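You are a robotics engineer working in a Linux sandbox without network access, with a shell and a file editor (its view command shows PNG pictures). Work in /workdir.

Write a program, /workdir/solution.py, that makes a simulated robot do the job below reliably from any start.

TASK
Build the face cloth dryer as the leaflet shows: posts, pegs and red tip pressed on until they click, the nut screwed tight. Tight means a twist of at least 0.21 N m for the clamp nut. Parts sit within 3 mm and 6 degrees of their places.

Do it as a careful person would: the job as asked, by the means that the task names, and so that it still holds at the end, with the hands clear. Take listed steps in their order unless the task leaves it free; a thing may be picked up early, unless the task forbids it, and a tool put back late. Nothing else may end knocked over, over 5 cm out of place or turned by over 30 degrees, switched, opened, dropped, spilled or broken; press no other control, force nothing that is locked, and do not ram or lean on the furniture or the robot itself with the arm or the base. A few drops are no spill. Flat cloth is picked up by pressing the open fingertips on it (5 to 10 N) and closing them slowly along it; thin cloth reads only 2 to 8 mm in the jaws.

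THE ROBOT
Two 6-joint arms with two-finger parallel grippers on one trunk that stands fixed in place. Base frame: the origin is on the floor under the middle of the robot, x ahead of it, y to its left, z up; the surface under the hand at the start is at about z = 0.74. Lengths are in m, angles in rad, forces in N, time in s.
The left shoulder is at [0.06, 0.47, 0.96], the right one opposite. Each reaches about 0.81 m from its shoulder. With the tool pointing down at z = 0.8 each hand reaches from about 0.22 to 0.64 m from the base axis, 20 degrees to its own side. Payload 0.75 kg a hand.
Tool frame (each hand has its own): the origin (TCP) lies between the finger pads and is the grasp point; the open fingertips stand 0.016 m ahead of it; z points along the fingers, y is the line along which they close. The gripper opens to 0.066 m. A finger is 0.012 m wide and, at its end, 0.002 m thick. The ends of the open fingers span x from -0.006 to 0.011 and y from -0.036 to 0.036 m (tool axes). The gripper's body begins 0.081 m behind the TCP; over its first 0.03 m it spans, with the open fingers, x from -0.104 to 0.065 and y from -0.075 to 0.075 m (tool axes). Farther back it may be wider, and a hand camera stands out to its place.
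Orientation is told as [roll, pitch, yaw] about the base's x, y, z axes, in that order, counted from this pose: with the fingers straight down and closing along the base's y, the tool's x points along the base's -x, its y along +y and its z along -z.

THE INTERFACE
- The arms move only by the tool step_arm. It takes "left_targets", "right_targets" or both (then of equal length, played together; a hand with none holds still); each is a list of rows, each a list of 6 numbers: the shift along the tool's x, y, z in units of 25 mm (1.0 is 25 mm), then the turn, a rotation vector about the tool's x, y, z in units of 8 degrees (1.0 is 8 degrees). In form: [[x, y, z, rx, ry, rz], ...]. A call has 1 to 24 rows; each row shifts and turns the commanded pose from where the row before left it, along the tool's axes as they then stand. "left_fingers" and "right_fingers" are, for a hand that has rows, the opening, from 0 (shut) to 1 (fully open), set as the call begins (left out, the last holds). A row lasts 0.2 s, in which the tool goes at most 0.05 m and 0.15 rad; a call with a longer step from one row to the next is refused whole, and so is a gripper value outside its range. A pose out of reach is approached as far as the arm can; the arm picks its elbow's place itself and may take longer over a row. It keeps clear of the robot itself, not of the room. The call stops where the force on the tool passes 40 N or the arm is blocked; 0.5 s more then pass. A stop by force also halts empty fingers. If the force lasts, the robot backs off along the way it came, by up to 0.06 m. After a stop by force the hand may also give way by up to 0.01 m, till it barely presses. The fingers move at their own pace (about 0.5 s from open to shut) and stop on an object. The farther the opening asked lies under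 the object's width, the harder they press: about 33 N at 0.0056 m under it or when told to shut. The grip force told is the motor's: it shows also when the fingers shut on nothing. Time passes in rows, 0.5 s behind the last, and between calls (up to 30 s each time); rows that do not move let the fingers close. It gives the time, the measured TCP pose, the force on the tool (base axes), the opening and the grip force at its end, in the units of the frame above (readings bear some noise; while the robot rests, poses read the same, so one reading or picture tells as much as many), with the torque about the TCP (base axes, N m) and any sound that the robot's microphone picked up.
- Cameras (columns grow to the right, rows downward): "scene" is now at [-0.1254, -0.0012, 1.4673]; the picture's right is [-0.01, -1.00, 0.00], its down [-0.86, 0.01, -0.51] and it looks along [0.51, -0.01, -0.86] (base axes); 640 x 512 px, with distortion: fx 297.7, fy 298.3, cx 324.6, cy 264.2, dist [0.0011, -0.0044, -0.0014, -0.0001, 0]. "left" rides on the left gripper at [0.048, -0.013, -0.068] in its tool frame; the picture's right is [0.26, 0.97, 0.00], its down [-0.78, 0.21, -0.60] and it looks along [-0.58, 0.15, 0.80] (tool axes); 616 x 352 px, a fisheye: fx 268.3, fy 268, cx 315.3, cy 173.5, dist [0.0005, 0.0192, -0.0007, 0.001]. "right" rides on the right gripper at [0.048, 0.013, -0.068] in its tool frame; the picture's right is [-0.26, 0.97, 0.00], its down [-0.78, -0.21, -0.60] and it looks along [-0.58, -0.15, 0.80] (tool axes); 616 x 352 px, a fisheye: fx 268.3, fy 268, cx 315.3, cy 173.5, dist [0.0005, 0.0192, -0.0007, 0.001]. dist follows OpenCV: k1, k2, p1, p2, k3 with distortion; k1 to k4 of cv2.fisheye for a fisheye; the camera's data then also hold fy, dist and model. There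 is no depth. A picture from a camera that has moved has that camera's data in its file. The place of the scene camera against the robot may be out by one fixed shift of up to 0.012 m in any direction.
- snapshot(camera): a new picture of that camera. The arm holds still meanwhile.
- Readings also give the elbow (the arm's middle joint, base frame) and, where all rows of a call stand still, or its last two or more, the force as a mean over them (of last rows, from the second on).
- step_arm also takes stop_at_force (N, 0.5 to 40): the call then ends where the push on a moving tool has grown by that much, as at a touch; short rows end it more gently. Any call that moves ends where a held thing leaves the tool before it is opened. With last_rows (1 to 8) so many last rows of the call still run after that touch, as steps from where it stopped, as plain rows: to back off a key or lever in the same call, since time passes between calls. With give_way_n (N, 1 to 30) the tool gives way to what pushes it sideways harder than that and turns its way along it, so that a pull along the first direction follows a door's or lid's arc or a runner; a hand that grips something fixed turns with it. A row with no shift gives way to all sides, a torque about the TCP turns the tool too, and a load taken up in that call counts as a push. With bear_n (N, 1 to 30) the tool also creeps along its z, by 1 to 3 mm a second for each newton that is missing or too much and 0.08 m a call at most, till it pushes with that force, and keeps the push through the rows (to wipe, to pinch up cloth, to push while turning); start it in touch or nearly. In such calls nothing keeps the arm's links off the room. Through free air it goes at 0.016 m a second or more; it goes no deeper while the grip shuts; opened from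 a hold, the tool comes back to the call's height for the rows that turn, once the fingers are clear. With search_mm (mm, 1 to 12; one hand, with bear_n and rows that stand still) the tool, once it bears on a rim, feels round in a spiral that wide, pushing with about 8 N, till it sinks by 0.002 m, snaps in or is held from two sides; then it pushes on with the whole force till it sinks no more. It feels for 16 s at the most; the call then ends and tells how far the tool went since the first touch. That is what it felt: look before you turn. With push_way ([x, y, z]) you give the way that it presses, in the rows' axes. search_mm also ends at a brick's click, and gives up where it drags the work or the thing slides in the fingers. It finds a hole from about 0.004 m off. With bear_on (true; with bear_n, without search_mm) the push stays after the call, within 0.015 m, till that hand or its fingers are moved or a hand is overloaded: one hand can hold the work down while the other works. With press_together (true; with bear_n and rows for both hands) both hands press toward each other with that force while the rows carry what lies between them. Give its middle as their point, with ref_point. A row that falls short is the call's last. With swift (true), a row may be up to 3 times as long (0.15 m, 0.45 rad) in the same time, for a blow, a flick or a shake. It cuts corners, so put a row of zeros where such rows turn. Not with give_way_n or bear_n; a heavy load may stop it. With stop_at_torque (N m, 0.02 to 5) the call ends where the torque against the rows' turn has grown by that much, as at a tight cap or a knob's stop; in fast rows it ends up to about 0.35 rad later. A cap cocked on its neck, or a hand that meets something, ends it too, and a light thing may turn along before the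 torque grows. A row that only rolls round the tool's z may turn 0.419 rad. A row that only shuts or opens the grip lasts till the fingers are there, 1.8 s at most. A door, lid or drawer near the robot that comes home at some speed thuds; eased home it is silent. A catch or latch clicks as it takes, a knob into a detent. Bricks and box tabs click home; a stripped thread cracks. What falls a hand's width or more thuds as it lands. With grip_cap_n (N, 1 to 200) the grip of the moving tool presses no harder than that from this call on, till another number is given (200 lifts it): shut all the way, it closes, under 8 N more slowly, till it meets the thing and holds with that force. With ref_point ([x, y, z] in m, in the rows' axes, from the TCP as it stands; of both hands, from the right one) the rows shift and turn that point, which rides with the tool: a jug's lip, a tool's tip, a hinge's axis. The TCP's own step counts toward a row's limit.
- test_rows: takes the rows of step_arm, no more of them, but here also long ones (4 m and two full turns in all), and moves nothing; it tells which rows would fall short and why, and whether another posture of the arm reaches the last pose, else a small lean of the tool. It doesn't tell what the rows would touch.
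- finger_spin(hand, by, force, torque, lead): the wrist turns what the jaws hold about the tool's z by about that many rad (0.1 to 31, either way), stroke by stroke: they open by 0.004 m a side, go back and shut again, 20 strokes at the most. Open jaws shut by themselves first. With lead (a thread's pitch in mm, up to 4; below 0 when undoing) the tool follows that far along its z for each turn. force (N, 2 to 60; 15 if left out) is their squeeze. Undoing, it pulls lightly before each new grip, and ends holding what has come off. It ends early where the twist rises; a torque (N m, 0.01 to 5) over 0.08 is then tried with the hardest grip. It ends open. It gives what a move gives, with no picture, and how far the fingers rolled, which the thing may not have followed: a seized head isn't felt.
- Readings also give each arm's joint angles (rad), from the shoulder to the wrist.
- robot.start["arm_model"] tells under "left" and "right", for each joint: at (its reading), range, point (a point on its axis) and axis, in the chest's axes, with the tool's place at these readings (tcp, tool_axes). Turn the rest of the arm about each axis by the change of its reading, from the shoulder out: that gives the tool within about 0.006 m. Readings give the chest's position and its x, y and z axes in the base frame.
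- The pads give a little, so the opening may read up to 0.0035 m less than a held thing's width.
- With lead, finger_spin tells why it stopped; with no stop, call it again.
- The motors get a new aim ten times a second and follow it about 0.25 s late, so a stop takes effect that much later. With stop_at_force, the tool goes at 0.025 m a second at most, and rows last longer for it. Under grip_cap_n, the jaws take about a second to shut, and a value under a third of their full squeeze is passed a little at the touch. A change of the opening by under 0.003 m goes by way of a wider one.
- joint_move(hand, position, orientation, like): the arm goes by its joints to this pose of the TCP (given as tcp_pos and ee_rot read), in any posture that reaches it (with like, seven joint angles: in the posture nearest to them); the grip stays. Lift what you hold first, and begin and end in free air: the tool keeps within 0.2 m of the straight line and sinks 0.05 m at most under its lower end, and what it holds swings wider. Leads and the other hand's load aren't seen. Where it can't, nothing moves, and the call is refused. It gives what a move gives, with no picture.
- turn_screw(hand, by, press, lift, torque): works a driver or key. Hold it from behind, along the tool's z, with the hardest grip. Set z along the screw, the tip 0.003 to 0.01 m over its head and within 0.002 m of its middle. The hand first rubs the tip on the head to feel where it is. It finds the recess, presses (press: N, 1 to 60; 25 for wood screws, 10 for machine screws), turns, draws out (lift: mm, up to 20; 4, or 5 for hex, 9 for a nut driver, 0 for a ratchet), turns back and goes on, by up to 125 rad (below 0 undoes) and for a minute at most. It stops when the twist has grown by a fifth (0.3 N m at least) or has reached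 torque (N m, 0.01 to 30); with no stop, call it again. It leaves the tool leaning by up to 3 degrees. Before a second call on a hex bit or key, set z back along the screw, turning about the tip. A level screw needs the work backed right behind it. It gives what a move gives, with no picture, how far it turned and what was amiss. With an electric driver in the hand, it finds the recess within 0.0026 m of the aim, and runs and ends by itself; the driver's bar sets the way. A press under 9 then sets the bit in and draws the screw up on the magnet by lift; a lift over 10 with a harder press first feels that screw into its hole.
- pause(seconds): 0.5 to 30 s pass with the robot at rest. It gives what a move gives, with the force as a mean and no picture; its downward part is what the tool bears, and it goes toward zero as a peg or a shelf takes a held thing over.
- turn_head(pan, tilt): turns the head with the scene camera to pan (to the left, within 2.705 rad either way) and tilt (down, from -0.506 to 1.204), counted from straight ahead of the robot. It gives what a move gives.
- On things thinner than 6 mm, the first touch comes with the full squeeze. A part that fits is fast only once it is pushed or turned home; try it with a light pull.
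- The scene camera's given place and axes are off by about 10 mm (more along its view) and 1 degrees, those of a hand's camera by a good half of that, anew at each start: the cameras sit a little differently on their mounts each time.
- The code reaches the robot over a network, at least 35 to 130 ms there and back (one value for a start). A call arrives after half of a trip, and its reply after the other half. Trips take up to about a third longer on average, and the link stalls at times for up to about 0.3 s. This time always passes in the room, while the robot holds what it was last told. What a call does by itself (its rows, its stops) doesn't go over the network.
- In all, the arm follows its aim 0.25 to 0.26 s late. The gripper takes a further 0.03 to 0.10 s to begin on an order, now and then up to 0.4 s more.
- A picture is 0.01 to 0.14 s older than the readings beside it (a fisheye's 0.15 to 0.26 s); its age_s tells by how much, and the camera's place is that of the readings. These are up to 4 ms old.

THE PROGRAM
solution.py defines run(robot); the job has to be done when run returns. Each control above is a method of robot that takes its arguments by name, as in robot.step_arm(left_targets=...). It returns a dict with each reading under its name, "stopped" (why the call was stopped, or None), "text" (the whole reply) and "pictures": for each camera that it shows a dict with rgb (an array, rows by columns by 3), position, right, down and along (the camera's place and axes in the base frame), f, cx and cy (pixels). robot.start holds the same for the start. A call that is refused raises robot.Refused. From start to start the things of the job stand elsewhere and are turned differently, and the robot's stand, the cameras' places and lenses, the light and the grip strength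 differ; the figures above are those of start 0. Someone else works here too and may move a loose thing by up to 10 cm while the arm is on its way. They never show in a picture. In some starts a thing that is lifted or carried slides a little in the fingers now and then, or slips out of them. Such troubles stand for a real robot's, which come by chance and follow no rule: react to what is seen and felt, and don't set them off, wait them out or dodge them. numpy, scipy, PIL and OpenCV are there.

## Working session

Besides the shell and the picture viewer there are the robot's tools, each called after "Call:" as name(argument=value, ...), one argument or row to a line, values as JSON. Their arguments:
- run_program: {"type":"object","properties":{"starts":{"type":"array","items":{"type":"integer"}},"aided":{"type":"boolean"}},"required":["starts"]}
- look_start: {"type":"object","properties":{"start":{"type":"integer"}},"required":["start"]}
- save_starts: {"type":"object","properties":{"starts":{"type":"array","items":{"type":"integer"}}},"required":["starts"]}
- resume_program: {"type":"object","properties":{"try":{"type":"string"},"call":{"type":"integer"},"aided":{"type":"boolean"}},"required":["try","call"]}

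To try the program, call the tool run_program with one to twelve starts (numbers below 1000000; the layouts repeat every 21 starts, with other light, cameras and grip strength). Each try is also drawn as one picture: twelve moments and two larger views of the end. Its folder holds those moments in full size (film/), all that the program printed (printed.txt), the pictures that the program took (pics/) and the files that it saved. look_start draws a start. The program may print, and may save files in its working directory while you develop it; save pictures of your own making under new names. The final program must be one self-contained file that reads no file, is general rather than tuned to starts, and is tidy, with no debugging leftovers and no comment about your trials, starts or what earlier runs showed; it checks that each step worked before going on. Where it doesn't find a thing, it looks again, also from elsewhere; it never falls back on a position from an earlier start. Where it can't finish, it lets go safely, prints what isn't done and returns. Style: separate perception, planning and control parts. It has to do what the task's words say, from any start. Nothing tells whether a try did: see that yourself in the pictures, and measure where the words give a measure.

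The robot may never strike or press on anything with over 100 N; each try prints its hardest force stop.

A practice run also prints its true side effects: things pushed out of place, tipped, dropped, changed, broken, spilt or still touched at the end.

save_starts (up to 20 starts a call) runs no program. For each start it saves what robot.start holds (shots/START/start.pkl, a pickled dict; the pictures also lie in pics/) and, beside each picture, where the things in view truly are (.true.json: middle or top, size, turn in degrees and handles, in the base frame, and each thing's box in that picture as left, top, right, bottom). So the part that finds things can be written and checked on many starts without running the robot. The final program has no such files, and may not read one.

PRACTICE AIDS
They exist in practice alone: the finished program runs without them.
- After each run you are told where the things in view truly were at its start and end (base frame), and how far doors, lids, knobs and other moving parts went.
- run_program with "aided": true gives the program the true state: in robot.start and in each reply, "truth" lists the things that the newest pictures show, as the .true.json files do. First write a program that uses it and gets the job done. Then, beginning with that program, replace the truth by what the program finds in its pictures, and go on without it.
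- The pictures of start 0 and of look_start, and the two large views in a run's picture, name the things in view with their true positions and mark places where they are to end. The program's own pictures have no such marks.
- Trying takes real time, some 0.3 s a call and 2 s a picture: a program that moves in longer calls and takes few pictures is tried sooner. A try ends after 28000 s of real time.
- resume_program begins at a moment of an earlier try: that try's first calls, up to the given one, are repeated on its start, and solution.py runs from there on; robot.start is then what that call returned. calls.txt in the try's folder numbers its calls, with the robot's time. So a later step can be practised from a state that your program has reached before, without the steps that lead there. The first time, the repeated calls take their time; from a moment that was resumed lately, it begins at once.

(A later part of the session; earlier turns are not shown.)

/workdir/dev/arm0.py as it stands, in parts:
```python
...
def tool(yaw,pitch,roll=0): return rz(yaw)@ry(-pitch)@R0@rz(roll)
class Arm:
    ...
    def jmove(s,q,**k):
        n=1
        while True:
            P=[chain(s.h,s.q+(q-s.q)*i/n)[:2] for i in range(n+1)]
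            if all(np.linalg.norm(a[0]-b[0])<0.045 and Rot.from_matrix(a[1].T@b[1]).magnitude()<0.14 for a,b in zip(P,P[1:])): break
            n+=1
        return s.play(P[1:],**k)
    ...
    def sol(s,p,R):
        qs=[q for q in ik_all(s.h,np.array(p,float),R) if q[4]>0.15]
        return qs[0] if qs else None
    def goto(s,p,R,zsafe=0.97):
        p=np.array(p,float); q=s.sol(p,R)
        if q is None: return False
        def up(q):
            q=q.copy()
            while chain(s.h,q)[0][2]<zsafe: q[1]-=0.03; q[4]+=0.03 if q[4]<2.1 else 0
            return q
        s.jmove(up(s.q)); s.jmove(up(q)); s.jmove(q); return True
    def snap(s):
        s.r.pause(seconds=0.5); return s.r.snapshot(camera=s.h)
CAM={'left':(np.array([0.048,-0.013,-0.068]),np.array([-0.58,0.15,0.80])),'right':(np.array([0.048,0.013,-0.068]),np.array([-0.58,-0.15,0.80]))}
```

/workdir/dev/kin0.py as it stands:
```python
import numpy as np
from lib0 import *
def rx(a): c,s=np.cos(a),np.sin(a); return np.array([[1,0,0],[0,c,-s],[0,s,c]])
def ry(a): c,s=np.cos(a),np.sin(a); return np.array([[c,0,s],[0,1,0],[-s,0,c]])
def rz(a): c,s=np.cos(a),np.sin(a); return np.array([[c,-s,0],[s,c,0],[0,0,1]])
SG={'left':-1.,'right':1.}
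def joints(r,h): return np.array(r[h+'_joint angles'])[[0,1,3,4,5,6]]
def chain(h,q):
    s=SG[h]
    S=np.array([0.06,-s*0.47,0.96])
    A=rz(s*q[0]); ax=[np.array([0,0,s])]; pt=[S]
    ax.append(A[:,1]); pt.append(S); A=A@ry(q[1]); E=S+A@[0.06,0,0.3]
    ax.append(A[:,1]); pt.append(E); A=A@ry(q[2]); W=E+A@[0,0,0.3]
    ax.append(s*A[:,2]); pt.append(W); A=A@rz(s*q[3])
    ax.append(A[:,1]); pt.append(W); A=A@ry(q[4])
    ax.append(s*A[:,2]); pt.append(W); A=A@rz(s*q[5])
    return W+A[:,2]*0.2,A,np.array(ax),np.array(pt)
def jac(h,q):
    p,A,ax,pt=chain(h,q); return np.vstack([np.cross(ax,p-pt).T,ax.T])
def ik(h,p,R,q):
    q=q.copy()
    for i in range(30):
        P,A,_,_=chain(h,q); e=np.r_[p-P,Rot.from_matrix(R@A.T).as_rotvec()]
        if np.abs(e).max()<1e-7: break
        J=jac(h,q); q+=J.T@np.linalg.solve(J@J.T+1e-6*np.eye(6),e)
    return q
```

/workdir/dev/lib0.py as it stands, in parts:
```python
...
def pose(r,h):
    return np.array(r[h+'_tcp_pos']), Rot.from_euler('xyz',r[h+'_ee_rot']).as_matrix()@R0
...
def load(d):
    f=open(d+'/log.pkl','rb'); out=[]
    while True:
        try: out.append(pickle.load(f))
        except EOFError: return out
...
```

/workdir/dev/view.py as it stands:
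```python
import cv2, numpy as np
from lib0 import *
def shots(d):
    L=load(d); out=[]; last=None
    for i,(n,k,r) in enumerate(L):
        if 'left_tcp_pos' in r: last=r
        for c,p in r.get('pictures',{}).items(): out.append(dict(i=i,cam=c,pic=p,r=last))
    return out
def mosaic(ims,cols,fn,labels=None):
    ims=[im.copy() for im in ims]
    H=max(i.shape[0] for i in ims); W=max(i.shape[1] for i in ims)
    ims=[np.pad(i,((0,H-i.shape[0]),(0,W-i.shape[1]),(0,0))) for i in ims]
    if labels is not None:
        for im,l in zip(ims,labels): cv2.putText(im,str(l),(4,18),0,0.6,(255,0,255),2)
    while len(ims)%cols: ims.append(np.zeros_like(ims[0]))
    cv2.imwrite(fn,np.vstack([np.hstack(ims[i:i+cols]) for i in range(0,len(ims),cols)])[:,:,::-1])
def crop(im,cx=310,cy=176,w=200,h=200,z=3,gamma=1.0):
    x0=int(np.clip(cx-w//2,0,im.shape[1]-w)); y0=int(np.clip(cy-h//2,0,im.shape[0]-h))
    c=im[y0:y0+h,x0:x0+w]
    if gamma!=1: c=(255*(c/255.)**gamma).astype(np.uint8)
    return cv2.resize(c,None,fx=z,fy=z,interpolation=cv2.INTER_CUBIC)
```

View /workdir/start0/pics/000_scene.png

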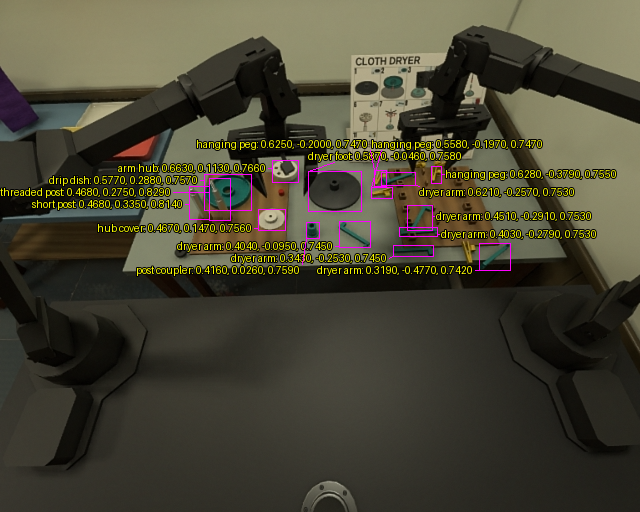

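```bash
cd /workdir && cat dev/t1.py dev/t3.py; cat solution.py; ls shots/0 shots/0/pics runs/005_start0; cat shots/0/pics/*scene*.true.json | head -60; python -c "
import sys; sys.path.insert(0,'dev')
from view import *
S=shots('runs/005_start0')
mosaic([S[i]['pic']['rgb'] for i in (4,5,9,11,13,15,17,19,22,25,32,35)],3,'v/a.png',labels=(4,5,9,11,13,15,17,19,22,25,32,35))
"
```

```text
from fit0 import *
S=shots('../runs/005_start0'); P=[Pic(s['pic']) for s in S]
def W(x,y,z,yaw=0,tilt=0): return frame(rz(yaw*DEG)@rx(tilt*DEG),(x,y,z))
jobs=[(hub,W(.663,.113,.748,81),[5,6,7,11]),(cover,W(.467,.147,.748),[8,9,10]),(dish,W(.577,.288,.748),[4,15]),(coupler,W(.416,.026,.74,-106),[19,20]),(foot,W(.587,-.046,.74,-85),[21,22,23,19])]
ims=[]; res={}
for b,T,ids in jobs:
    par=defaults(b); sh=b(); V=[]
    for i in ids:
        best=None
        T1=coarse(P[i],sh,inv(P[i].T)@T)
        for y in ([0,30] if b in (hub,coupler,foot) else [0]):
            T2,q=fit(P[i],sh,T1@frame(rz(y*DEG)))
            if best is None or q>best[1]: best=(T2,q,y)
        V.append([P[i],best[0]]); print(i,round(best[1],2),best[2],end='; ')
    par=bundle(b,par,V,list(par)); sh=b(**par)
    for i,(p,T2) in zip(ids,V):
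        im=draw(p,[(sh,T2)]); ims.append(cv2.resize(im,None,fx=460/max(im.shape),fy=460/max(im.shape),interpolation=cv2.INTER_AREA))
        Tw=p.T@T2; print('   ',i,((Tw[:3,3]-T[:3,3])*1000).round(1),(rotvec(turn_onto(EZ,Tw[:3,2]))/DEG).round(2),round(wrap(heading(Tw[:3,0])-heading(T[:3,0]),np.pi/3)/DEG,1))
mosaic(ims[:12],4,'../v/a.png')
from fit0 import *
S=shots('../runs/005_start0'); P=[Pic(s['pic']) for s in S]
def W(x,y,z,yaw=0,tilt=0): return frame(rz(yaw*DEG)@rx(tilt*DEG),(x,y,z))
def corr(i):
    rv=[-3.6,-1,4] if S[i]['cam']=='right' else [-1.7,2.2,4]
    p,R=pose(S[i]['r'],S[i]['cam']); return frame(p=p)@frame(rot(np.array(rv)*DEG))@frame(p=-p)@P[i].T
for p in P:
    dark=(cv2.blur(p.rgb.max(2),(3,3))<52).astype(np.uint8); dark=cv2.morphologyEx(dark,cv2.MORPH_OPEN,np.ones((11,11),np.uint8)); p.mask=cv2.dilate(dark,np.ones((9,9),np.uint8))==0
def cen(b,x,y,z,yaw,t): return W(x,y,z,yaw,t)@frame(p=-b().middle)
def pegs(x,y,z,yaw): return [frame(rz((yaw+a)*DEG)@rx(t*DEG),(x,y,z))@frame(p=-peg().middle) for a in (0,180) for t in (90,-90)]
def arms(x,y,z,yaw): return [frame(rz((yaw+a)*DEG)@rx(t*DEG),(x,y,z))@frame(p=-arm().middle) for a in (0,180) for t in (90,-90)]
jobs=[(arm,[(i,arms(.404,-.095,.745,-131)) for i in (24,25,26,27)]+[(i,arms(.343,-.253,.745,91)) for i in (28,29,30)]),
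(peg,[(i,pegs(.558,-.197,.747,14)) for i in (31,32,33)]),
(short,[(i,[W(.468,.335,.748,-90)]) for i in (15,16,17,18)]),(threaded,[(i,[W(.468,.275,.748,-90)]) for i in (15,16,17,18)]),
(rack,[(i,[W(.383,-.2545,.748)]) for i in (38,39,40,41)]),(board,[(i,[W(.468,.335,.748)]) for i in (4,15,16,17)])]
ims=[]
for b,ids in jobs:
    par=defaults(b); sh=b(); V=[]; TT=[]
    for i,Ts in ids:
        best=None
        for k,T in enumerate(Ts):
            T2,q=fit(P[i],sh,coarse(P[i],sh,inv(corr(i))@T,R=20),sig=(.01,.01,.01,.03,.03,.03) if b!=rack else (.02,)*3+(.1,)*3)
            if best is None or q>best[1]: best=(T2,q,k,T)
        V.append([P[i],best[0]]); print(i,round(best[1],2),best[2],end='; '); TT.append(best[3])
    par=bundle(b,par,V,list(par),iters=(6,5,4,3,2,1.5,1.2) if b in (short,threaded,rack,board) else (3,2,1.5,1.2,1.2)); sh=b(**par)
    for k,((i,_),(p,T2),T) in enumerate(zip(ids,V,TT)):
        im=draw(p,[(sh,T2)])
        if k in (1,2) or (b in (short,threaded) and k==3 and ims.pop(-2) is not None): ims.append(cv2.resize(im,None,fx=460/max(im.shape),fy=460/max(im.shape),interpolation=cv2.INTER_AREA))
        Tw=corr(i)@T2; print('   ',i,((Tw[:3,3]-T[:3,3])*1000).round(1),(offset(Tw,T)[3:]/DEG).round(2))
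mosaic(ims[:12],4,'../v/a.png')
import sys; sys.path.insert(0,'/workdir/dev')
from arm0 import *
def run(robot):
    t0=time.time()
    robot=Log(robot); Lh=Arm(robot,'left'); Rh=Arm(robot,'right')
    def park(a): a.goto([0.3,-SG[a.h]*0.47,1.08],tool(0,0))
    rng=np.random.default_rng(0)
    park(Lh); park(Rh); robot.snapshot(camera='scene')
    for a in (Lh,Rh):
        s=SG[a.h]
        # look at the pale wall
        a.goto([0.55,-s*0.3,1.1],tool(s*0.3,0.8))
        for o in (1,0.66,0.33,0.0):
            a.play([(a.p,a.R)]*4,**{a.h+'_fingers':o}); a.snap()
        a.play([(a.p,a.R)]*2,**{a.h+'_fingers':1})
        park(a)
    print('real',t0,time.time())
runs/005_start0:
calls.txt
film
film.png
log.pkl
pics
printed.txt
solution.py

shots/0:
pics
start.pkl

shots/0/pics:
000_left.json
000_left.png
000_left.true.json
000_right.json
000_right.png
000_right.true.json
000_scene.json
000_scene.png
000_scene.true.json
{"time_s": 0.0, "things": [{"name": "dryer foot", "centre": [0.587, -0.046, 0.758], "size": [0.17, 0.17, 0.036], "yaw": -85.0, "tilt": 0, "foot_top_z": [0.74, 0.776], "box": [308, 171, 361, 211]}, {"name": "drip dish", "centre": [0.577, 0.288, 0.757], "size": [0.14, 0.14, 0.018], "yaw": 2.0, "tilt": 0, "foot_top_z": [0.748, 0.766], "box": [204, 174, 251, 210]}, {"name": "arm hub", "centre": [0.663, 0.113, 0.766], "size": [0.084, 0.084, 0.036], "yaw": 81.0, "tilt": 0, "foot_top_z": [0.748, 0.784], "box": [272, 160, 298, 182]}, {"name": "dryer arm", "centre": [0.403, -0.279, 0.753], "size": [0.106, 0.01, 0.037], "yaw": -86.0, "tilt": 90, "foot_top_z": [0.748, 0.758], "box": [399, 227, 437, 236]}, {"name": "dryer arm", "centre": [0.343, -0.253, 0.745], "size": [0.106, 0.01, 0.037], "yaw": 91.0, "tilt": 90, "foot_top_z": [0.74, 0.75], "box": [393, 245, 433, 256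]}, {"name": "dryer arm", "centre": [0.451, -0.291, 0.753], "size": [0.106, 0.01, 0.037], "yaw": 148.0, "tilt": 90, "foot_top_z": [0.748, 0.758], "box": [407, 205, 432, 230]}, {"name": "dryer arm", "centre": [0.319, -0.477, 0.742], "size": [0.106, 0.01, 0.037], "yaw": -56.0, "tilt": 0, "foot_top_z": [0.724, 0.761], "box": [479, 243, 510, 270]}, {"name": "dryer arm", "centre": [0.621, -0.257, 0.753], "size": [0.106, 0.01, 0.037], "yaw": -68.0, "tilt": 90, "foot_top_z": [0.748, 0.758], "box": [381, 172, 415, 185]}, {"name": "dryer arm", "centre": [0.404, -0.095, 0.745], "size": [0.106, 0.01, 0.037], "yaw": -131.0, "tilt": 90, "foot_top_z": [0.74, 0.75], "box": [339, 221, 370, 247]}, {"name": "hub cover", "centre": [0.467, 0.147, 0.756], "size": [0.08, 0.08, 0.016], "yaw": 58.0, "tilt": 0, "foot_top_z": [0.748, 0.764], "box": [258, 209, 285, 230]}, {"name": "short post", "centre": [0.468, 0.335, 0.814], "size": [0.019, 0.022, 0.133], "yaw": -90.0, "tilt": 0, "foot_top_z": [0.748, 0.881], "box": [189, 186, 209, 219]}, {"name": "post coupler", "centre": [0.416, 0.026, 0.759], "size": [0.036, 0.036, 0.038], "yaw": -106.0, "tilt": 0, "foot_top_z": [0.74, 0.778], "box": [306, 222, 319, 238]}, {"name": "threaded post", "centre": [0.468, 0.275, 0.829], "size": [0.019, 0.022, 0.162], "yaw": -90.0, "tilt": 0, "foot_top_z": [0.748, 0.91], "box": [209, 178, 230, 220]}, {"name": "hanging peg", "centre": [0.628, -0.379, 0.755], "size": [0.031, 0.015, 0.064], "yaw": 73.0, "tilt": 90, "foot_top_z": [0.746, 0.764], "box": [431, 166, 441, 183]}, {"name": "hanging peg", "centre": [0.558, -0.197, 0.747], "size": [0.031, 0.015, 0.064], "yaw": 14.0, "tilt": 90, "foot_top_z": [0.738, 0.756], "box": [371, 187, 392, 198]}, {"name": "hanging peg", "centre": [0.625, -0.2, 0.747], "size": [0.031, 0.015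, 0.064], "yaw": 67.0, "tilt": 90, "foot_top_z": [0.738, 0.756], "box": [374, 170, 386, 186]}]}
```

View /workdir/v/a.png

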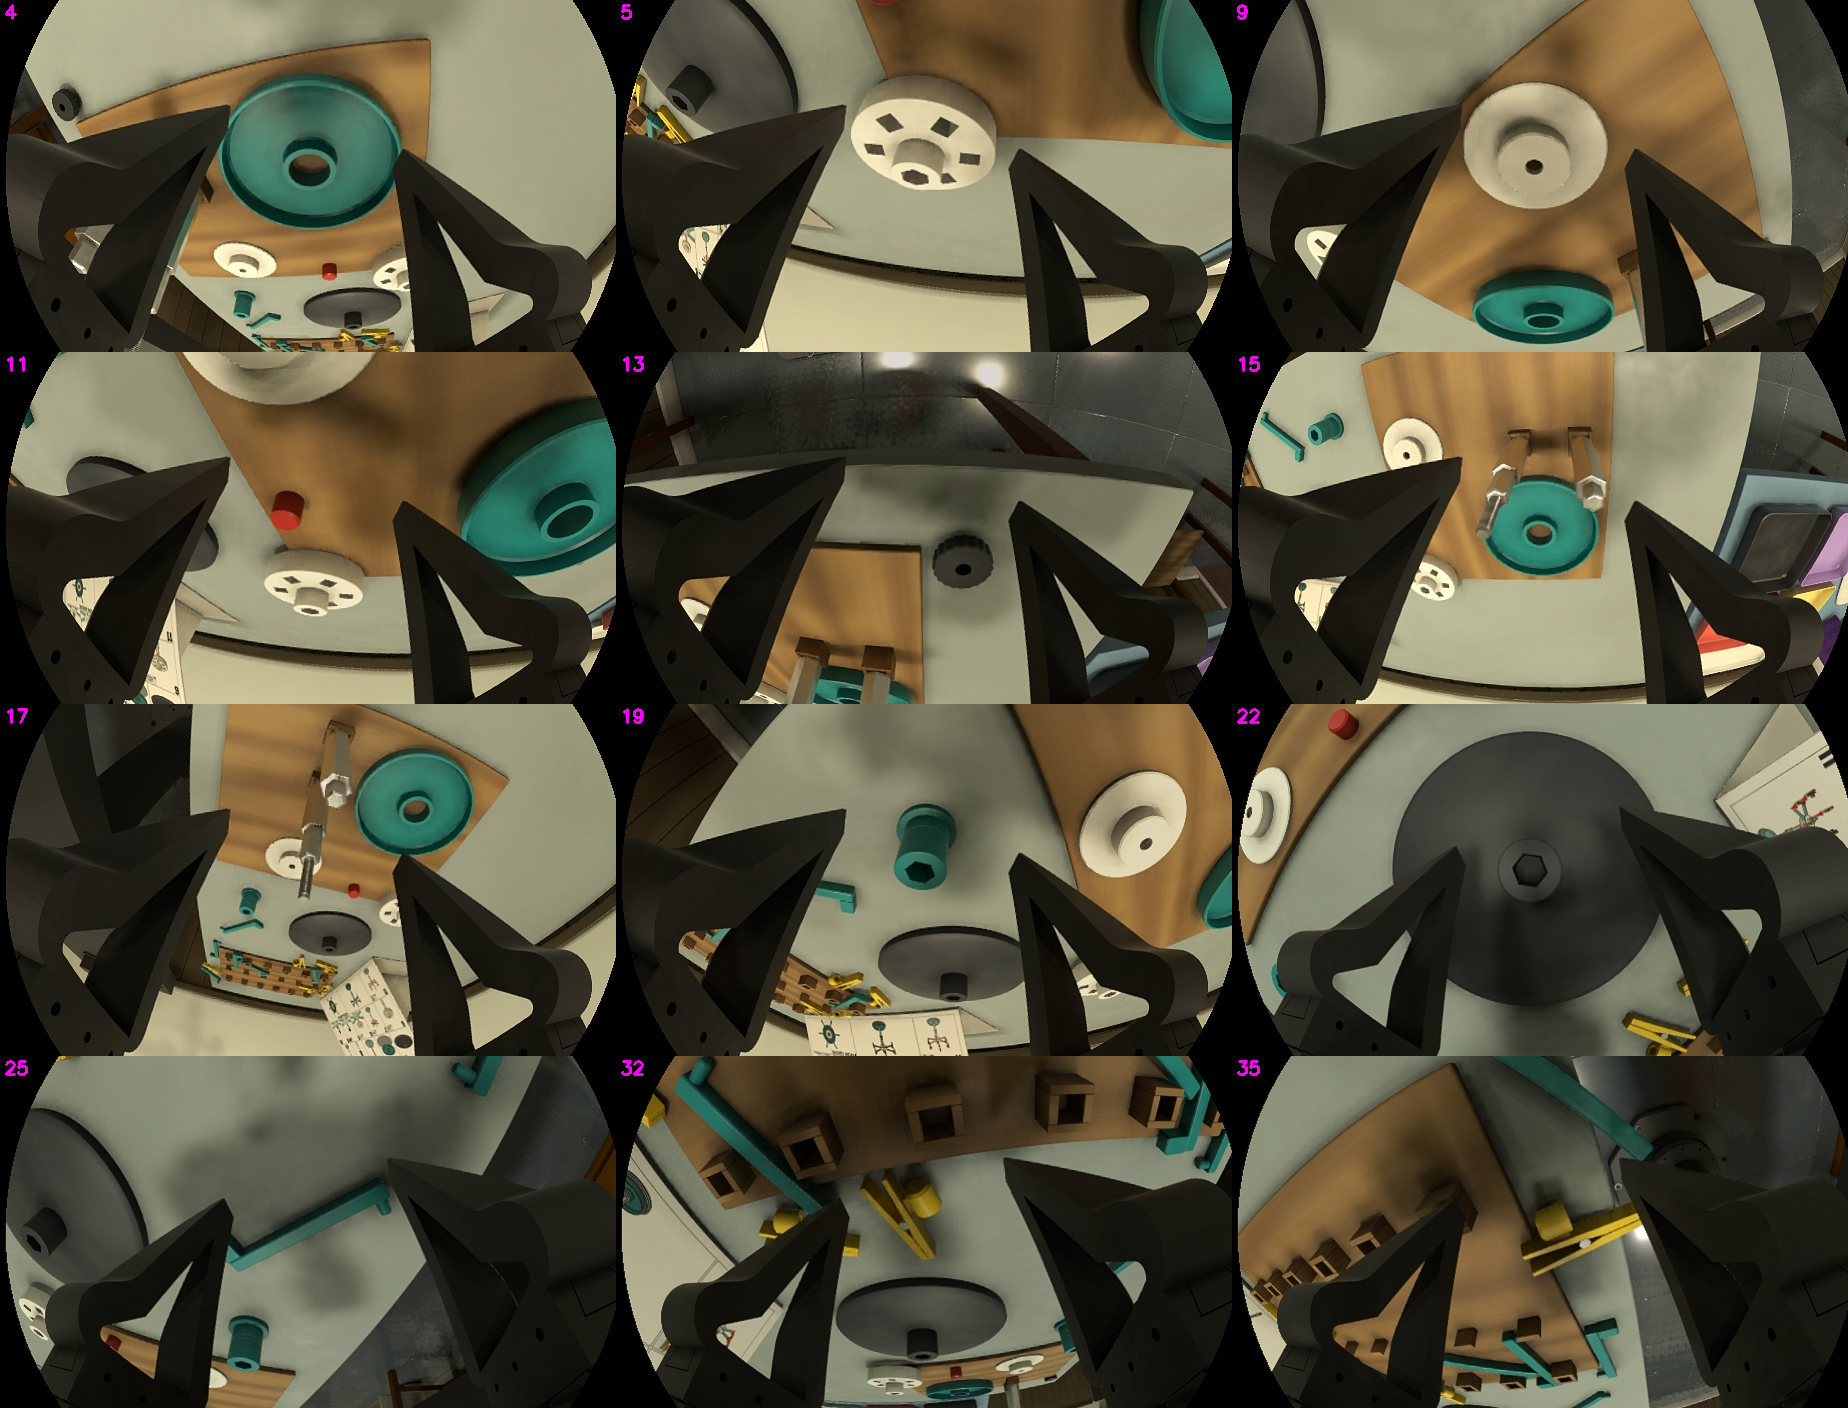

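```bash
cd /workdir/dev && cat > t4.py <<'EOF'
from arm0 import *
L=load('../runs/005_start0')
r=L[5][2]; print({k:v for k,v in r.items() if k not in('pictures','text')}); print(r['text'][:900])
for n,k,r in L:
    if n=='snapshot': print({a:b for a,b in r['pictures'][k['camera']].items() if a!='rgb'}, r['text'], r['taken']); 
    if n=='snapshot' and k['camera']=='left': break
for h in ('left','right'):
    p,R=pose(L[0][2],h); D=[]
    for i,(n,k,r) in enumerate(L):
        if h+'_targets' in k:
            for row in k[h+'_targets']:
                p=p+R@np.array(row[:3])*.025; R=R@Rot.from_rotvec(np.radians(np.array(row[3:])*8)).as_matrix()
        if h+'_targets' in k or (n=='pause' and h+'_targets' in L[i-1][1]):
            q=joints(r,h); qc=ik(h,p,R,q); qm=ik(h,*pose(r,h),q)
            tau=jac(h,q).T@np.r_[r[h+'_force'],r[h+'_wrist_torque']]
            D.append((n,q,qc-qm,tau,qm-q))
    print(h)
    for d in D[4:24]: print(d[0][:5],d[1].round(2),(d[2]*1000).round(1),d[3].round(2),(d[4]*1000).round(1))
EOF
python t4.py
```

```text
{'stopped': None, 'time': 7.9, 'left_tcp_pos': [0.2983, 0.4695, 1.0776], 'left_ee_rot': [-0.016, 0.01, 0.004], 'left_force': [5.9, -0.5, 4.3], 'left_wrist_torque': [0.08, 0.13, -0.05], 'left_opening': 0.0661, 'left_grasp_force': 0.1, 'left_joint angles': [-0.01, -0.389, 0.0, 1.904, 0.016, 1.639, -0.007], 'left_elbow': [-0.0008, 0.4704, 1.2613], 'right_tcp_pos': [0.3029, -0.4673, 1.0815], 'right_ee_rot': [0.007, -0.004, -0.005], 'right_force': [6.9, -0.6, 3.5], 'right_wrist_torque': [-0.07, -0.21, -0.01], 'right_opening': 0.0661, 'right_grasp_force': 0.0, 'right_joint angles': [0.005, -0.384, 0.0, 1.885, 0.007, 1.637, 0.01], 'right_elbow': [0.0015, -0.472, 1.2594], "right joints allow a turn about the tool's z of": [2.967, -2.967], 'chest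 position': [0.0001, -0.0001, 0.96], 'chest axes': [[1.0, 0.0, 0.0], [0.0, 1.0, 0.0], [0.0, 0.0, 1.0]], 'head pan, tilt': [-0.014, 1.031]}
time: 7.9
left_tcp_pos: [0.2983, 0.4695, 1.0776]
left_ee_rot: [-0.016, 0.01, 0.004]
left_force: [5.9, -0.5, 4.3]
left_wrist_torque: [0.08, 0.13, -0.05]
left_opening: 0.0661
left_grasp_force: 0.1
left_joint angles: [-0.01, -0.389, 0.0, 1.904, 0.016, 1.639, -0.007]
left_elbow: [-0.0008, 0.4704, 1.2613]
right_tcp_pos: [0.3029, -0.4673, 1.0815]
right_ee_rot: [0.007, -0.004, -0.005]
right_force: [6.9, -0.6, 3.5]
right_wrist_torque: [-0.07, -0.21, -0.01]
right_opening: 0.0661
right_grasp_force: 0.0
right_joint angles: [0.005, -0.384, 0.0, 1.885, 0.007, 1.637, 0.01]
right_elbow: [0.0015, -0.472, 1.2594]
right joints allow a turn about the tool's z of: [2.967, -2.967]
chest position: [0.0001, -0.0001, 0.96]
chest axes: [[1.0, 0.0, 0.0], [0.0, 1.0, 0.0], [0.0, 0.0, 1.0]]
head pan, tilt: [-0.014, 1.031]
{'position': array([-0.1254, -0.0012,  1.4673]), 'right': array([-0.0145, -0.9999,  0.    ]), 'down': array([-0.8581,  0.0125, -0.5134]), 'along': array([ 0.5133, -0.0074, -0.8582]), 'f': 297.7, 'cx': 324.6, 'cy': 264.2, 'fy': 298.3, 'dist': array([ 0.0011, -0.0044, -0.0014, -0.0001,  0.    ]), 'model': 'radial', 'age_s': 0.044} taken 
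{'position': array([0.6093, 0.4031, 0.9215]), 'right': array([ 0.9689, -0.2475, -0.0053]), 'down': array([-0.1931, -0.7688,  0.6095]), 'along': array([-0.1549, -0.5896, -0.7927]), 'f': 268.3, 'cx': 315.3, 'cy': 173.5, 'fy': 268.0, 'dist': array([ 0.0005,  0.0192, -0.0007,  0.001 ]), 'model': 'fisheye', 'age_s': 0.197} taken 
left
step_ [ 0.21  0.59  1.01  0.01  1.55 -1.87] [  3.5  -4.5  -1.9 -12.8   0.5  -2.9] [-0.06  1.54  3.71 -0.11  2.75  0.01] [ 0.9 -2.3  2.2  0.8 -0.2  2.6]
step_ [ 0.21  0.8   1.01  0.01  1.34 -1.88] [  5.1  -6.6  -1.7 -15.4   2.6   4.9] [-0.01  1.77  4.05 -0.14  2.98 -0.01] [-0.6 -3.3  5.   1.4 -1.4 -0.3]
pause [ 0.21  0.8   1.01  0.01  1.34 -1.88] [  4.9  -9.7   1.6 -15.4   2.3   4.7] [-0.11  1.19  3.43 -0.14  2.7   0.02] [-0.4 -2.2  3.6  1.4 -1.1 -0.1]
step_ [ 0.21  0.6   1.02  0.01  1.53 -1.88] [  2.9 -19.  -13.8 -13.5  19.1   3.9] [ 0.03 -0.25 -3.38 -0.06 -3.12 -0.03] [ 1.6 -1.9  1.  -0.5  0.2  0.8]
step_ [0.55 0.66 0.92 0.   1.13 0.01] [  3.1  10.3 -19.  -13.7  -0.4   5.5] [-0.45  0.79  2.78 -0.11  2.35  0.01] [ 0.6 -2.6  1.6  0.7 -0.5  0.7]
step_ [0.55 0.96 0.92 0.   0.84 0.02] [  2.8   9.7 -14.1 -12.1  -7.7   1. ] [-0.73  0.9   3.39 -0.09  2.68  0.08] [-0.1 -3.1  2.8 -1.  -0.2  1.2]
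pause [0.55 0.96 0.92 0.   0.84 0.02] [  2.7   8.9 -13.  -12.   -6.    0.8] [-0.65  0.37  2.93 -0.05  2.51  0.07] [-0.  -3.2  2.6 -1.1  0.   1.4]
step_ [0.55 0.69 0.92 0.   1.12 0.02] [  0.9 -15.8 -20.3 -11.2  15.   -1.3] [-0.31  0.18 -2.85 -0.07 -2.85 -0.03] [-0.2 -3.5  2.9 -1.9 -2.   2.5]
step_ [ 0.52  0.78  0.76  0.03  0.98 -2.91] [ -3.    5.  -11.3  -6.2   1.8  -2.8] [ 0.2   1.67  3.73  0.02  2.97 -0.  ] [-0.4 -2.6  2.  -1.2 -0.4  1.9]
step_ [ 0.51  1.06  0.73  0.03  0.73 -2.92] [ -1.  -11.   13.8 -11.8 -12.7   5.7] [ 0.52  1.21  3.38  0.07  2.78 -0.  ] [-0.4 -4.5  5.8  1.4 -2.9  0.4]
pause [ 0.51  1.07  0.73  0.03  0.73 -2.91] [ -1.7 -13.8  19.1  -7.3 -12.6  -3.6] [0.24 0.08 2.39 0.09 2.29 0.03] [ 0.3 -2.7  2.5 -0.1  1.   2.7]
step_ [ 0.51  0.81  0.74  0.03  0.98 -2.91] [  2.2 -29.7   6.2  -7.2   2.4  -2.3] [ 0.26  1.04 -1.96  0.03 -2.55 -0.04] [-0.6 -2.9  1.4 -0.2  1.   1.3]
step_ [ 0.62  0.81  0.76 -0.52  1.03 -1.99] [  4.    7.7  -1.  -21.4   4.4   7.4] [-1.14 -0.52  0.49 -0.13  0.8   0.03] [-0.2 -1.5  2.4  0.8  1.1  1.3]
step_ [ 0.63  1.05  0.77 -0.54  0.8  -1.98] [ -0.1   7.2 -11.6  -6.8  -2.1  -5.3] [-0.66 -0.84  0.95  0.08  1.43  0.07] [ 0.9 -2.1  4.  -0.8 -0.4  1. ]
pause [ 0.63  1.05  0.77 -0.54  0.8  -1.98] [-0.2  6.1 -9.3 -7.3 -2.4 -6.1] [-0.88 -0.5   0.96  0.01  1.27  0.05] [ 1.  -1.   1.7 -0.2  1.8  1.8]
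step_ [ 0.63  0.84  0.78 -0.54  1.03 -1.98] [ -1.4 -15.  -23.3  -5.7  10.2  -6.6] [ 1.15  1.31 -1.49  0.04 -2.37 -0.02] [ 0.2 -3.9  3.8 -0.9  2.3  2.3]
step_ [0.68 0.34 1.42 0.   1.38 0.  ] [  3.9 -18.9   6.5  -2.1   5.4   9.4] [-0.1   0.32 -2.64 -0.21 -2.35 -0.07] [-0.8 -1.9  3.   0.1 -2.5  0.8]
step_ [0.68 0.68 1.42 0.   1.04 0.  ] [  3.    1.    7.3  -3.5 -10.4   8. ] [-0.19  0.51  2.39 -0.23  1.67 -0.09] [-0.  -1.8  2.2  0.5  0.2  2.2]
pause [0.68 0.68 1.42 0.   1.03 0.  ] [ 2.3 -0.1  6.5 -3.5 -6.3  7.2] [-0.26 -0.03  2.13 -0.22  1.71 -0.06] [ 0.8 -2.6  3.   0.5 -1.8  3. ]
step_ [0.68 0.34 1.43 0.   1.39 0.01] [ -0.8 -16.6   4.3  -3.2   0.3   2.9] [ 0.1   0.92 -1.    0.   -1.33 -0.02] [ 0.9 -2.2  1.2  0.2 -1.4  1.3]
right
step_ [0.68 0.67 0.97 0.   0.89 2.87] [  2.1  -7.4   9.9  -2.5 -17.7  11.6] [ 0.17  1.26  3.77 -0.01  2.89 -0.04] [-0.2 -1.1  0.3 -0.9  2.3  1.5]
step_ [0.68 0.98 0.96 0.   0.6  2.88] [  0.6  -9.5  20.   -4.1 -24.9   7.5] [ 0.02  0.61  3.23  0.01  2.38 -0.01] [-0.8 -3.1  2.2  0.6  0.5 -0.3]
pause [0.68 0.98 0.96 0.   0.59 2.88] [  0.8  -8.9  18.1  -5.2 -18.3   9.3] [0.12 0.7  2.72 0.03 1.98 0.01] [-0.9 -3.7  4.2  1.8 -1.1 -2.2]
step_ [0.67 0.7  0.96 0.   0.88 2.87] [  5.2 -33.7  17.   -5.2  -5.1   9.4] [-0.12  0.43 -2.48  0.01 -2.39  0.04] [-0.3 -2.8  4.2  0.8 -0.3  1.7]
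step_ [ 0.7   0.43  1.35 -0.02  0.86  0.04] [  0.3 -19.1  -4.4   0.6   5.7  -4.6] [ 0.23  0.64 -2.7   0.08 -2.23  0.02] [-1.1 -2.5  1.6  0.9 -1.1 -0.9]
step_ [ 0.7   0.76  1.36 -0.04  0.5   0.06] [ -2.2  11.7 -11.9  12.8   5.3 -16.2] [-0.02 -2.53 -1.93  0.05 -0.6   0.06] [-0.6 -2.3  2.   2.7 -0.7 -3.3]
pause [ 0.7   0.76  1.36 -0.03  0.49  0.04] [ -2.8  10.5 -12.5   9.3   7.3  -8.5] [ 0.19 -1.74 -0.68 -0.09 -0.09 -0.1 ] [-0.  -1.   1.7 -0.8  0.3  2. ]
step_ [ 0.7   0.43  1.35 -0.02  0.86  0.04] [ -2.4 -21.5  -2.6   2.8   1.3  -5.7] [ 0.24  1.68 -0.1  -0.02 -0.73 -0.06] [-0.4 -3.   3.8 -1.3 -1.7  2.2]
step_ [ 0.85  0.28  1.5  -0.    1.36  0.03] [ -7.1 -28.3  26.8   4.9  -5.6 -11.6] [-0.16  0.08 -3.44 -0.22 -2.69 -0.02] [ 0.4 -0.6  0.9  0.1  0.4  2.4]
step_ [ 0.84  0.64  1.52 -0.    0.98  0.02] [ 1.4  6.1  8.3  3.8 -5.5 -2.2] [-0.38 -1.51 -1.06 -0.06 -0.12  0.04] [-1.1 -3.1  3.4  1.2 -1.7  0. ]
pause [ 0.84  0.64  1.52 -0.    0.97  0.02] [ 2.   3.9  8.6  3.8 -3.5 -1.6] [ 0.02 -1.5  -1.04  0.08 -0.07  0.05] [-1.7 -2.8  3.2  1.2 -0.7 -0.6]
step_ [ 0.85  0.27  1.52 -0.    1.36  0.02] [ -0.7 -11.    2.7   5.    1.2  -3.2] [-0.38 -0.32 -3.09 -0.2  -2.27 -0.03] [ 0.  -0.9  2.   0.  -1.4  1. ]
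step_ [ 0.78  0.29  1.46 -0.    1.4  -1.27] [ -3.8   9.3 -12.    3.9   1.5  -7.7] [ 0.03  0.62  3.01 -0.03  1.8   0.04] [-0.8 -1.3  0.  -0.9  0.1  1.9]
step_ [ 0.78  0.68  1.45 -0.    1.02 -1.27] [-4.7  8.1 -8.1  1.3 -6.6 -8.6] [-0.04  1.17  3.83  0.07  2.46  0.05] [ 0.1 -2.1  3.1  1.7  0.2 -0.2]
pause [ 0.78  0.68  1.45 -0.    1.01 -1.27] [-5.5  6.4 -6.1  1.6 -2.8 -9.5] [-0.1   0.5   2.43  0.02  1.74 -0.  ] [-1.  -2.5  1.1  1.4  0.4  0.8]
step_ [ 0.77  0.32  1.45 -0.    1.38 -1.27] [ -3.3 -16.4  -7.8   4.   19.9  -8.3] [ 0.2  -0.11 -3.2   0.05 -2.49 -0.03] [ 0.8 -3.6  2.8 -1.  -1.3  0.5]
step_ [ 0.9   0.37  1.37 -0.    1.41  1.29] [ -0.4   7.1 -13.2   3.8   4.1   1.3] [0.1  0.92 3.09 0.16 2.06 0.05] [ 0.9 -0.9  0.8 -0.8  0.8  1.6]
step_ [ 0.9   0.74  1.35 -0.    1.06  1.29] [-4.1 -0.2  3.   4.4 -9.  -2. ] [-0.2   0.61  3.26  0.05  2.35  0.07] [ 0.7 -2.7  2.6 -1.4 -1.2  0.8]
pause [ 0.9   0.74  1.35 -0.    1.06  1.29] [-3.7 -1.4  3.9  3.8 -6.7 -1.4] [-0.03  0.85  3.29  0.09  2.32  0.02] [ 0.3 -2.4  3.7 -0.8 -1.4  0.2]
step_ [ 0.9   0.39  1.35 -0.    1.4   1.29] [ -2.9 -19.5   0.7   7.    9.3  -4.9] [-0.05 -0.24 -3.36 -0.12 -2.65 -0.02] [ 1.5 -0.3  0.9 -2.   2.5  1.7]
```

```bash
cd /workdir && cat > solution.py <<'EOF'
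import sys; sys.path.insert(0,'/workdir/dev')
from arm0 import *
def run(robot):
    robot=Log(robot); Lh=Arm(robot,'left'); Rh=Arm(robot,'right')
    def park(a): a.goto([0.3,-SG[a.h]*0.47,1.08],tool(0,0))
    rng=np.random.default_rng(0)
    park(Lh); park(Rh); robot.snapshot(camera='scene')
    a=Rh
    a.goto([0.45,-0.33,0.86],tool(0.35,0.1)); q0=a.q.copy(); a.snap()
    for j in range(6):
        for k,d in enumerate((10,20,30,40,36,32,28,24,20,10,0,-10,-20,-30,-40,-36,-32,-28,-24,-20,-10,0)):
            q=q0.copy(); q[j]+=d*1e-3; a.jmove(q)
            if d in (40,-40,0): a.snap()
    box=np.array([[x,y,z] for x in (-.104,.07) for y in (-.075,.075) for z in (-.15,-.05)]+[[0,y,.016] for y in (-.036,.036)])
    n=0
    while n<44:
        R=tool(rng.uniform(-.9,1.3),rng.uniform(-.3,1.1),rng.uniform(-3.1,3.1)); tgt=np.array([rng.uniform(.45,.6),rng.uniform(-.42,-.3),.75])
        c,al=CAM['right']; p=tgt-R@al*rng.uniform(.15,.24)-R@c
        B=box@R.T+p
        if a.sol(p,R) is None or B[:,2].min()<.82 or B[:,0].max()>.64 or p[0]<.28 or (R@al)[2]>-.5: continue
        q=a.sol(p,R)
        if abs(q[5])>2.9 or q[2]<.3: continue
        a.goto(p,R,zsafe=.95); a.snap(); n+=1
    park(a)
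EOF
```

```text
(no output)
```

Call:
run_program(
  starts=[0,21,42],
)

```text
start 0: the program ran to its end; ended at 500 s after 422 calls; force stops 0; side effects: none; picture: runs/008_start0/film.png
truly, at the start (base frame, m): dryer foot middle [0.587, -0.046, 0.758], turned -85.0 degrees; drip dish middle [0.577, 0.288, 0.757], turned 2.0 degrees; arm hub middle [0.663, 0.113, 0.766], turned 81.0 degrees; dryer arm middle [0.403, -0.279, 0.753], turned -86.0 degrees; dryer arm middle [0.343, -0.253, 0.745], turned 91.0 degrees; dryer arm middle [0.451, -0.291, 0.753], turned 148.0 degrees; dryer arm middle [0.319, -0.477, 0.742], turned -56.0 degrees; dryer arm middle [0.621, -0.257, 0.753], turned -68.0 degrees; dryer arm middle [0.404, -0.095, 0.745], turned -131.0 degrees; hub cover middle [0.467, 0.147, 0.756], turned 58.0 degrees; short post middle [0.468, 0.335, 0.814], turned -90.0 degrees; post coupler middle [0.416, 0.026, 0.759], turned -106.0 degrees; threaded post middle [0.468, 0.275, 0.829], turned -90.0 degrees; hanging peg middle [0.628, -0.379, 0.755], turned 73.0 degrees; hanging peg middle [0.558, -0.197, 0.747], turned 14.0 degrees; hanging peg middle [0.625, -0.2, 0.747], turned 67.0 degrees
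truly, at the end (base frame, m): dryer foot middle [0.587, -0.046, 0.758], turned -85.0 degrees; drip dish middle [0.577, 0.288, 0.757], turned 2.0 degrees; arm hub middle [0.663, 0.113, 0.766], turned 81.0 degrees; dryer arm middle [0.403, -0.279, 0.753], turned -86.0 degrees; dryer arm middle [0.343, -0.253, 0.745], turned 91.0 degrees; dryer arm middle [0.451, -0.291, 0.753], turned 148.0 degrees; dryer arm middle [0.319, -0.477, 0.742], turned -56.0 degrees; dryer arm middle [0.621, -0.257, 0.753], turned -68.0 degrees; dryer arm middle [0.404, -0.095, 0.745], turned -131.0 degrees; hub cover middle [0.467, 0.147, 0.756], turned 58.0 degrees; short post middle [0.468, 0.335, 0.814], turned -90.0 degrees; post coupler middle [0.416, 0.026, 0.759], turned -106.0 degrees; threaded post middle [0.468, 0.275, 0.829], turned -90.0 degrees; hanging peg middle [0.628, -0.379, 0.755], turned 73.0 degrees; hanging peg middle [0.558, -0.197, 0.747], turned 14.0 degrees; hanging peg middle [0.625, -0.2, 0.747], turned 67.0 degrees

start 21: the program ran to its end; ended at 489 s after 422 calls; force stops 0; side effects: none; picture: runs/008_start21/film.png
truly, at the start (base frame, m): dryer foot middle [0.587, -0.046, 0.758], turned -85.0 degrees; drip dish middle [0.577, 0.288, 0.757], turned 2.0 degrees; arm hub middle [0.663, 0.113, 0.766], turned 81.0 degrees; dryer arm middle [0.404, -0.279, 0.753], turned -86.0 degrees; dryer arm middle [0.343, -0.253, 0.745], turned 91.0 degrees; dryer arm middle [0.451, -0.291, 0.753], turned 148.0 degrees; dryer arm middle [0.319, -0.477, 0.742], turned -56.0 degrees; dryer arm middle [0.622, -0.257, 0.753], turned -68.0 degrees; dryer arm middle [0.404, -0.095, 0.745], turned -131.0 degrees; hub cover middle [0.467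, 0.147, 0.756], turned 58.0 degrees; short post middle [0.468, 0.335, 0.814], turned -90.0 degrees; post coupler middle [0.416, 0.026, 0.759], turned -106.0 degrees; threaded post middle [0.468, 0.275, 0.829], turned -90.0 degrees; hanging peg middle [0.628, -0.378, 0.755], turned 73.0 degrees; hanging peg middle [0.558, -0.197, 0.747], turned 14.0 degrees; hanging peg middle [0.625, -0.199, 0.747], turned 67.0 degrees
truly, at the end (base frame, m): dryer foot middle [0.587, -0.046, 0.758], turned -85.0 degrees; drip dish middle [0.577, 0.288, 0.757], turned 2.0 degrees; arm hub middle [0.663, 0.113, 0.766], turned 81.0 degrees; dryer arm middle [0.404, -0.279, 0.753], turned -86.0 degrees; dryer arm middle [0.343, -0.253, 0.745], turned 91.0 degrees; dryer arm middle [0.451, -0.291, 0.753], turned 148.0 degrees; dryer arm middle [0.319, -0.477, 0.742], turned -56.0 degrees; dryer arm middle [0.622, -0.257, 0.753], turned -68.0 degrees; dryer arm middle [0.404, -0.095, 0.745], turned -131.0 degrees; hub cover middle [0.467, 0.147, 0.756], turned 58.0 degrees; short post middle [0.468, 0.335, 0.814], turned -90.0 degrees; post coupler middle [0.416, 0.026, 0.759], turned -106.0 degrees; threaded post middle [0.468, 0.275, 0.829], turned -90.0 degrees; hanging peg middle [0.628, -0.378, 0.755], turned 73.0 degrees; hanging peg middle [0.558, -0.197, 0.747], turned 14.0 degrees; hanging peg middle [0.625, -0.199, 0.747], turned 67.0 degrees

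start 42: the program ran to its end; ended at 503 s after 422 calls; force stops 0; side effects: none; picture: runs/008_start42/film.png
truly, at the start (base frame, m): dryer foot middle [0.587, -0.046, 0.758], turned -85.0 degrees; drip dish middle [0.577, 0.288, 0.757], turned 2.0 degrees; arm hub middle [0.663, 0.113, 0.766], turned 81.0 degrees; dryer arm middle [0.403, -0.279, 0.753], turned -86.0 degrees; dryer arm middle [0.343, -0.253, 0.745], turned 91.0 degrees; dryer arm middle [0.451, -0.291, 0.753], turned 148.0 degrees; dryer arm middle [0.319, -0.477, 0.742], turned -56.0 degrees; dryer arm middle [0.621, -0.257, 0.753], turned -68.0 degrees; dryer arm middle [0.404, -0.095, 0.745], turned -131.0 degrees; hub cover middle [0.467, 0.147, 0.756], turned 58.0 degrees; short post middle [0.468, 0.335, 0.814], turned -90.0 degrees; post coupler middle [0.416, 0.026, 0.759], turned -106.0 degrees; threaded post middle [0.468, 0.275, 0.829], turned -90.0 degrees; hanging peg middle [0.628, -0.379, 0.755], turned 73.0 degrees; hanging peg middle [0.558, -0.197, 0.747], turned 14.0 degrees; hanging peg middle [0.625, -0.2, 0.747], turned 67.0 degrees
truly, at the end (base frame, m): dryer foot middle [0.587, -0.046, 0.758], turned -85.0 degrees; drip dish middle [0.577, 0.288, 0.757], turned 2.0 degrees; arm hub middle [0.663, 0.113, 0.766], turned 81.0 degrees; dryer arm middle [0.403, -0.279, 0.753], turned -86.0 degrees; dryer arm middle [0.343, -0.253, 0.745], turned 91.0 degrees; dryer arm middle [0.451, -0.291, 0.753], turned 148.0 degrees; dryer arm middle [0.319, -0.477, 0.742], turned -56.0 degrees; dryer arm middle [0.621, -0.257, 0.753], turned -68.0 degrees; dryer arm middle [0.404, -0.095, 0.745], turned -131.0 degrees; hub cover middle [0.467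, 0.147, 0.756], turned 58.0 degrees; short post middle [0.468, 0.335, 0.814], turned -90.0 degrees; post coupler middle [0.416, 0.026, 0.759], turned -106.0 degrees; threaded post middle [0.468, 0.275, 0.829], turned -90.0 degrees; hanging peg middle [0.628, -0.379, 0.755], turned 73.0 degrees; hanging peg middle [0.558, -0.197, 0.747], turned 14.0 degrees; hanging peg middle [0.625, -0.2, 0.747], turned 67.0 degrees
```

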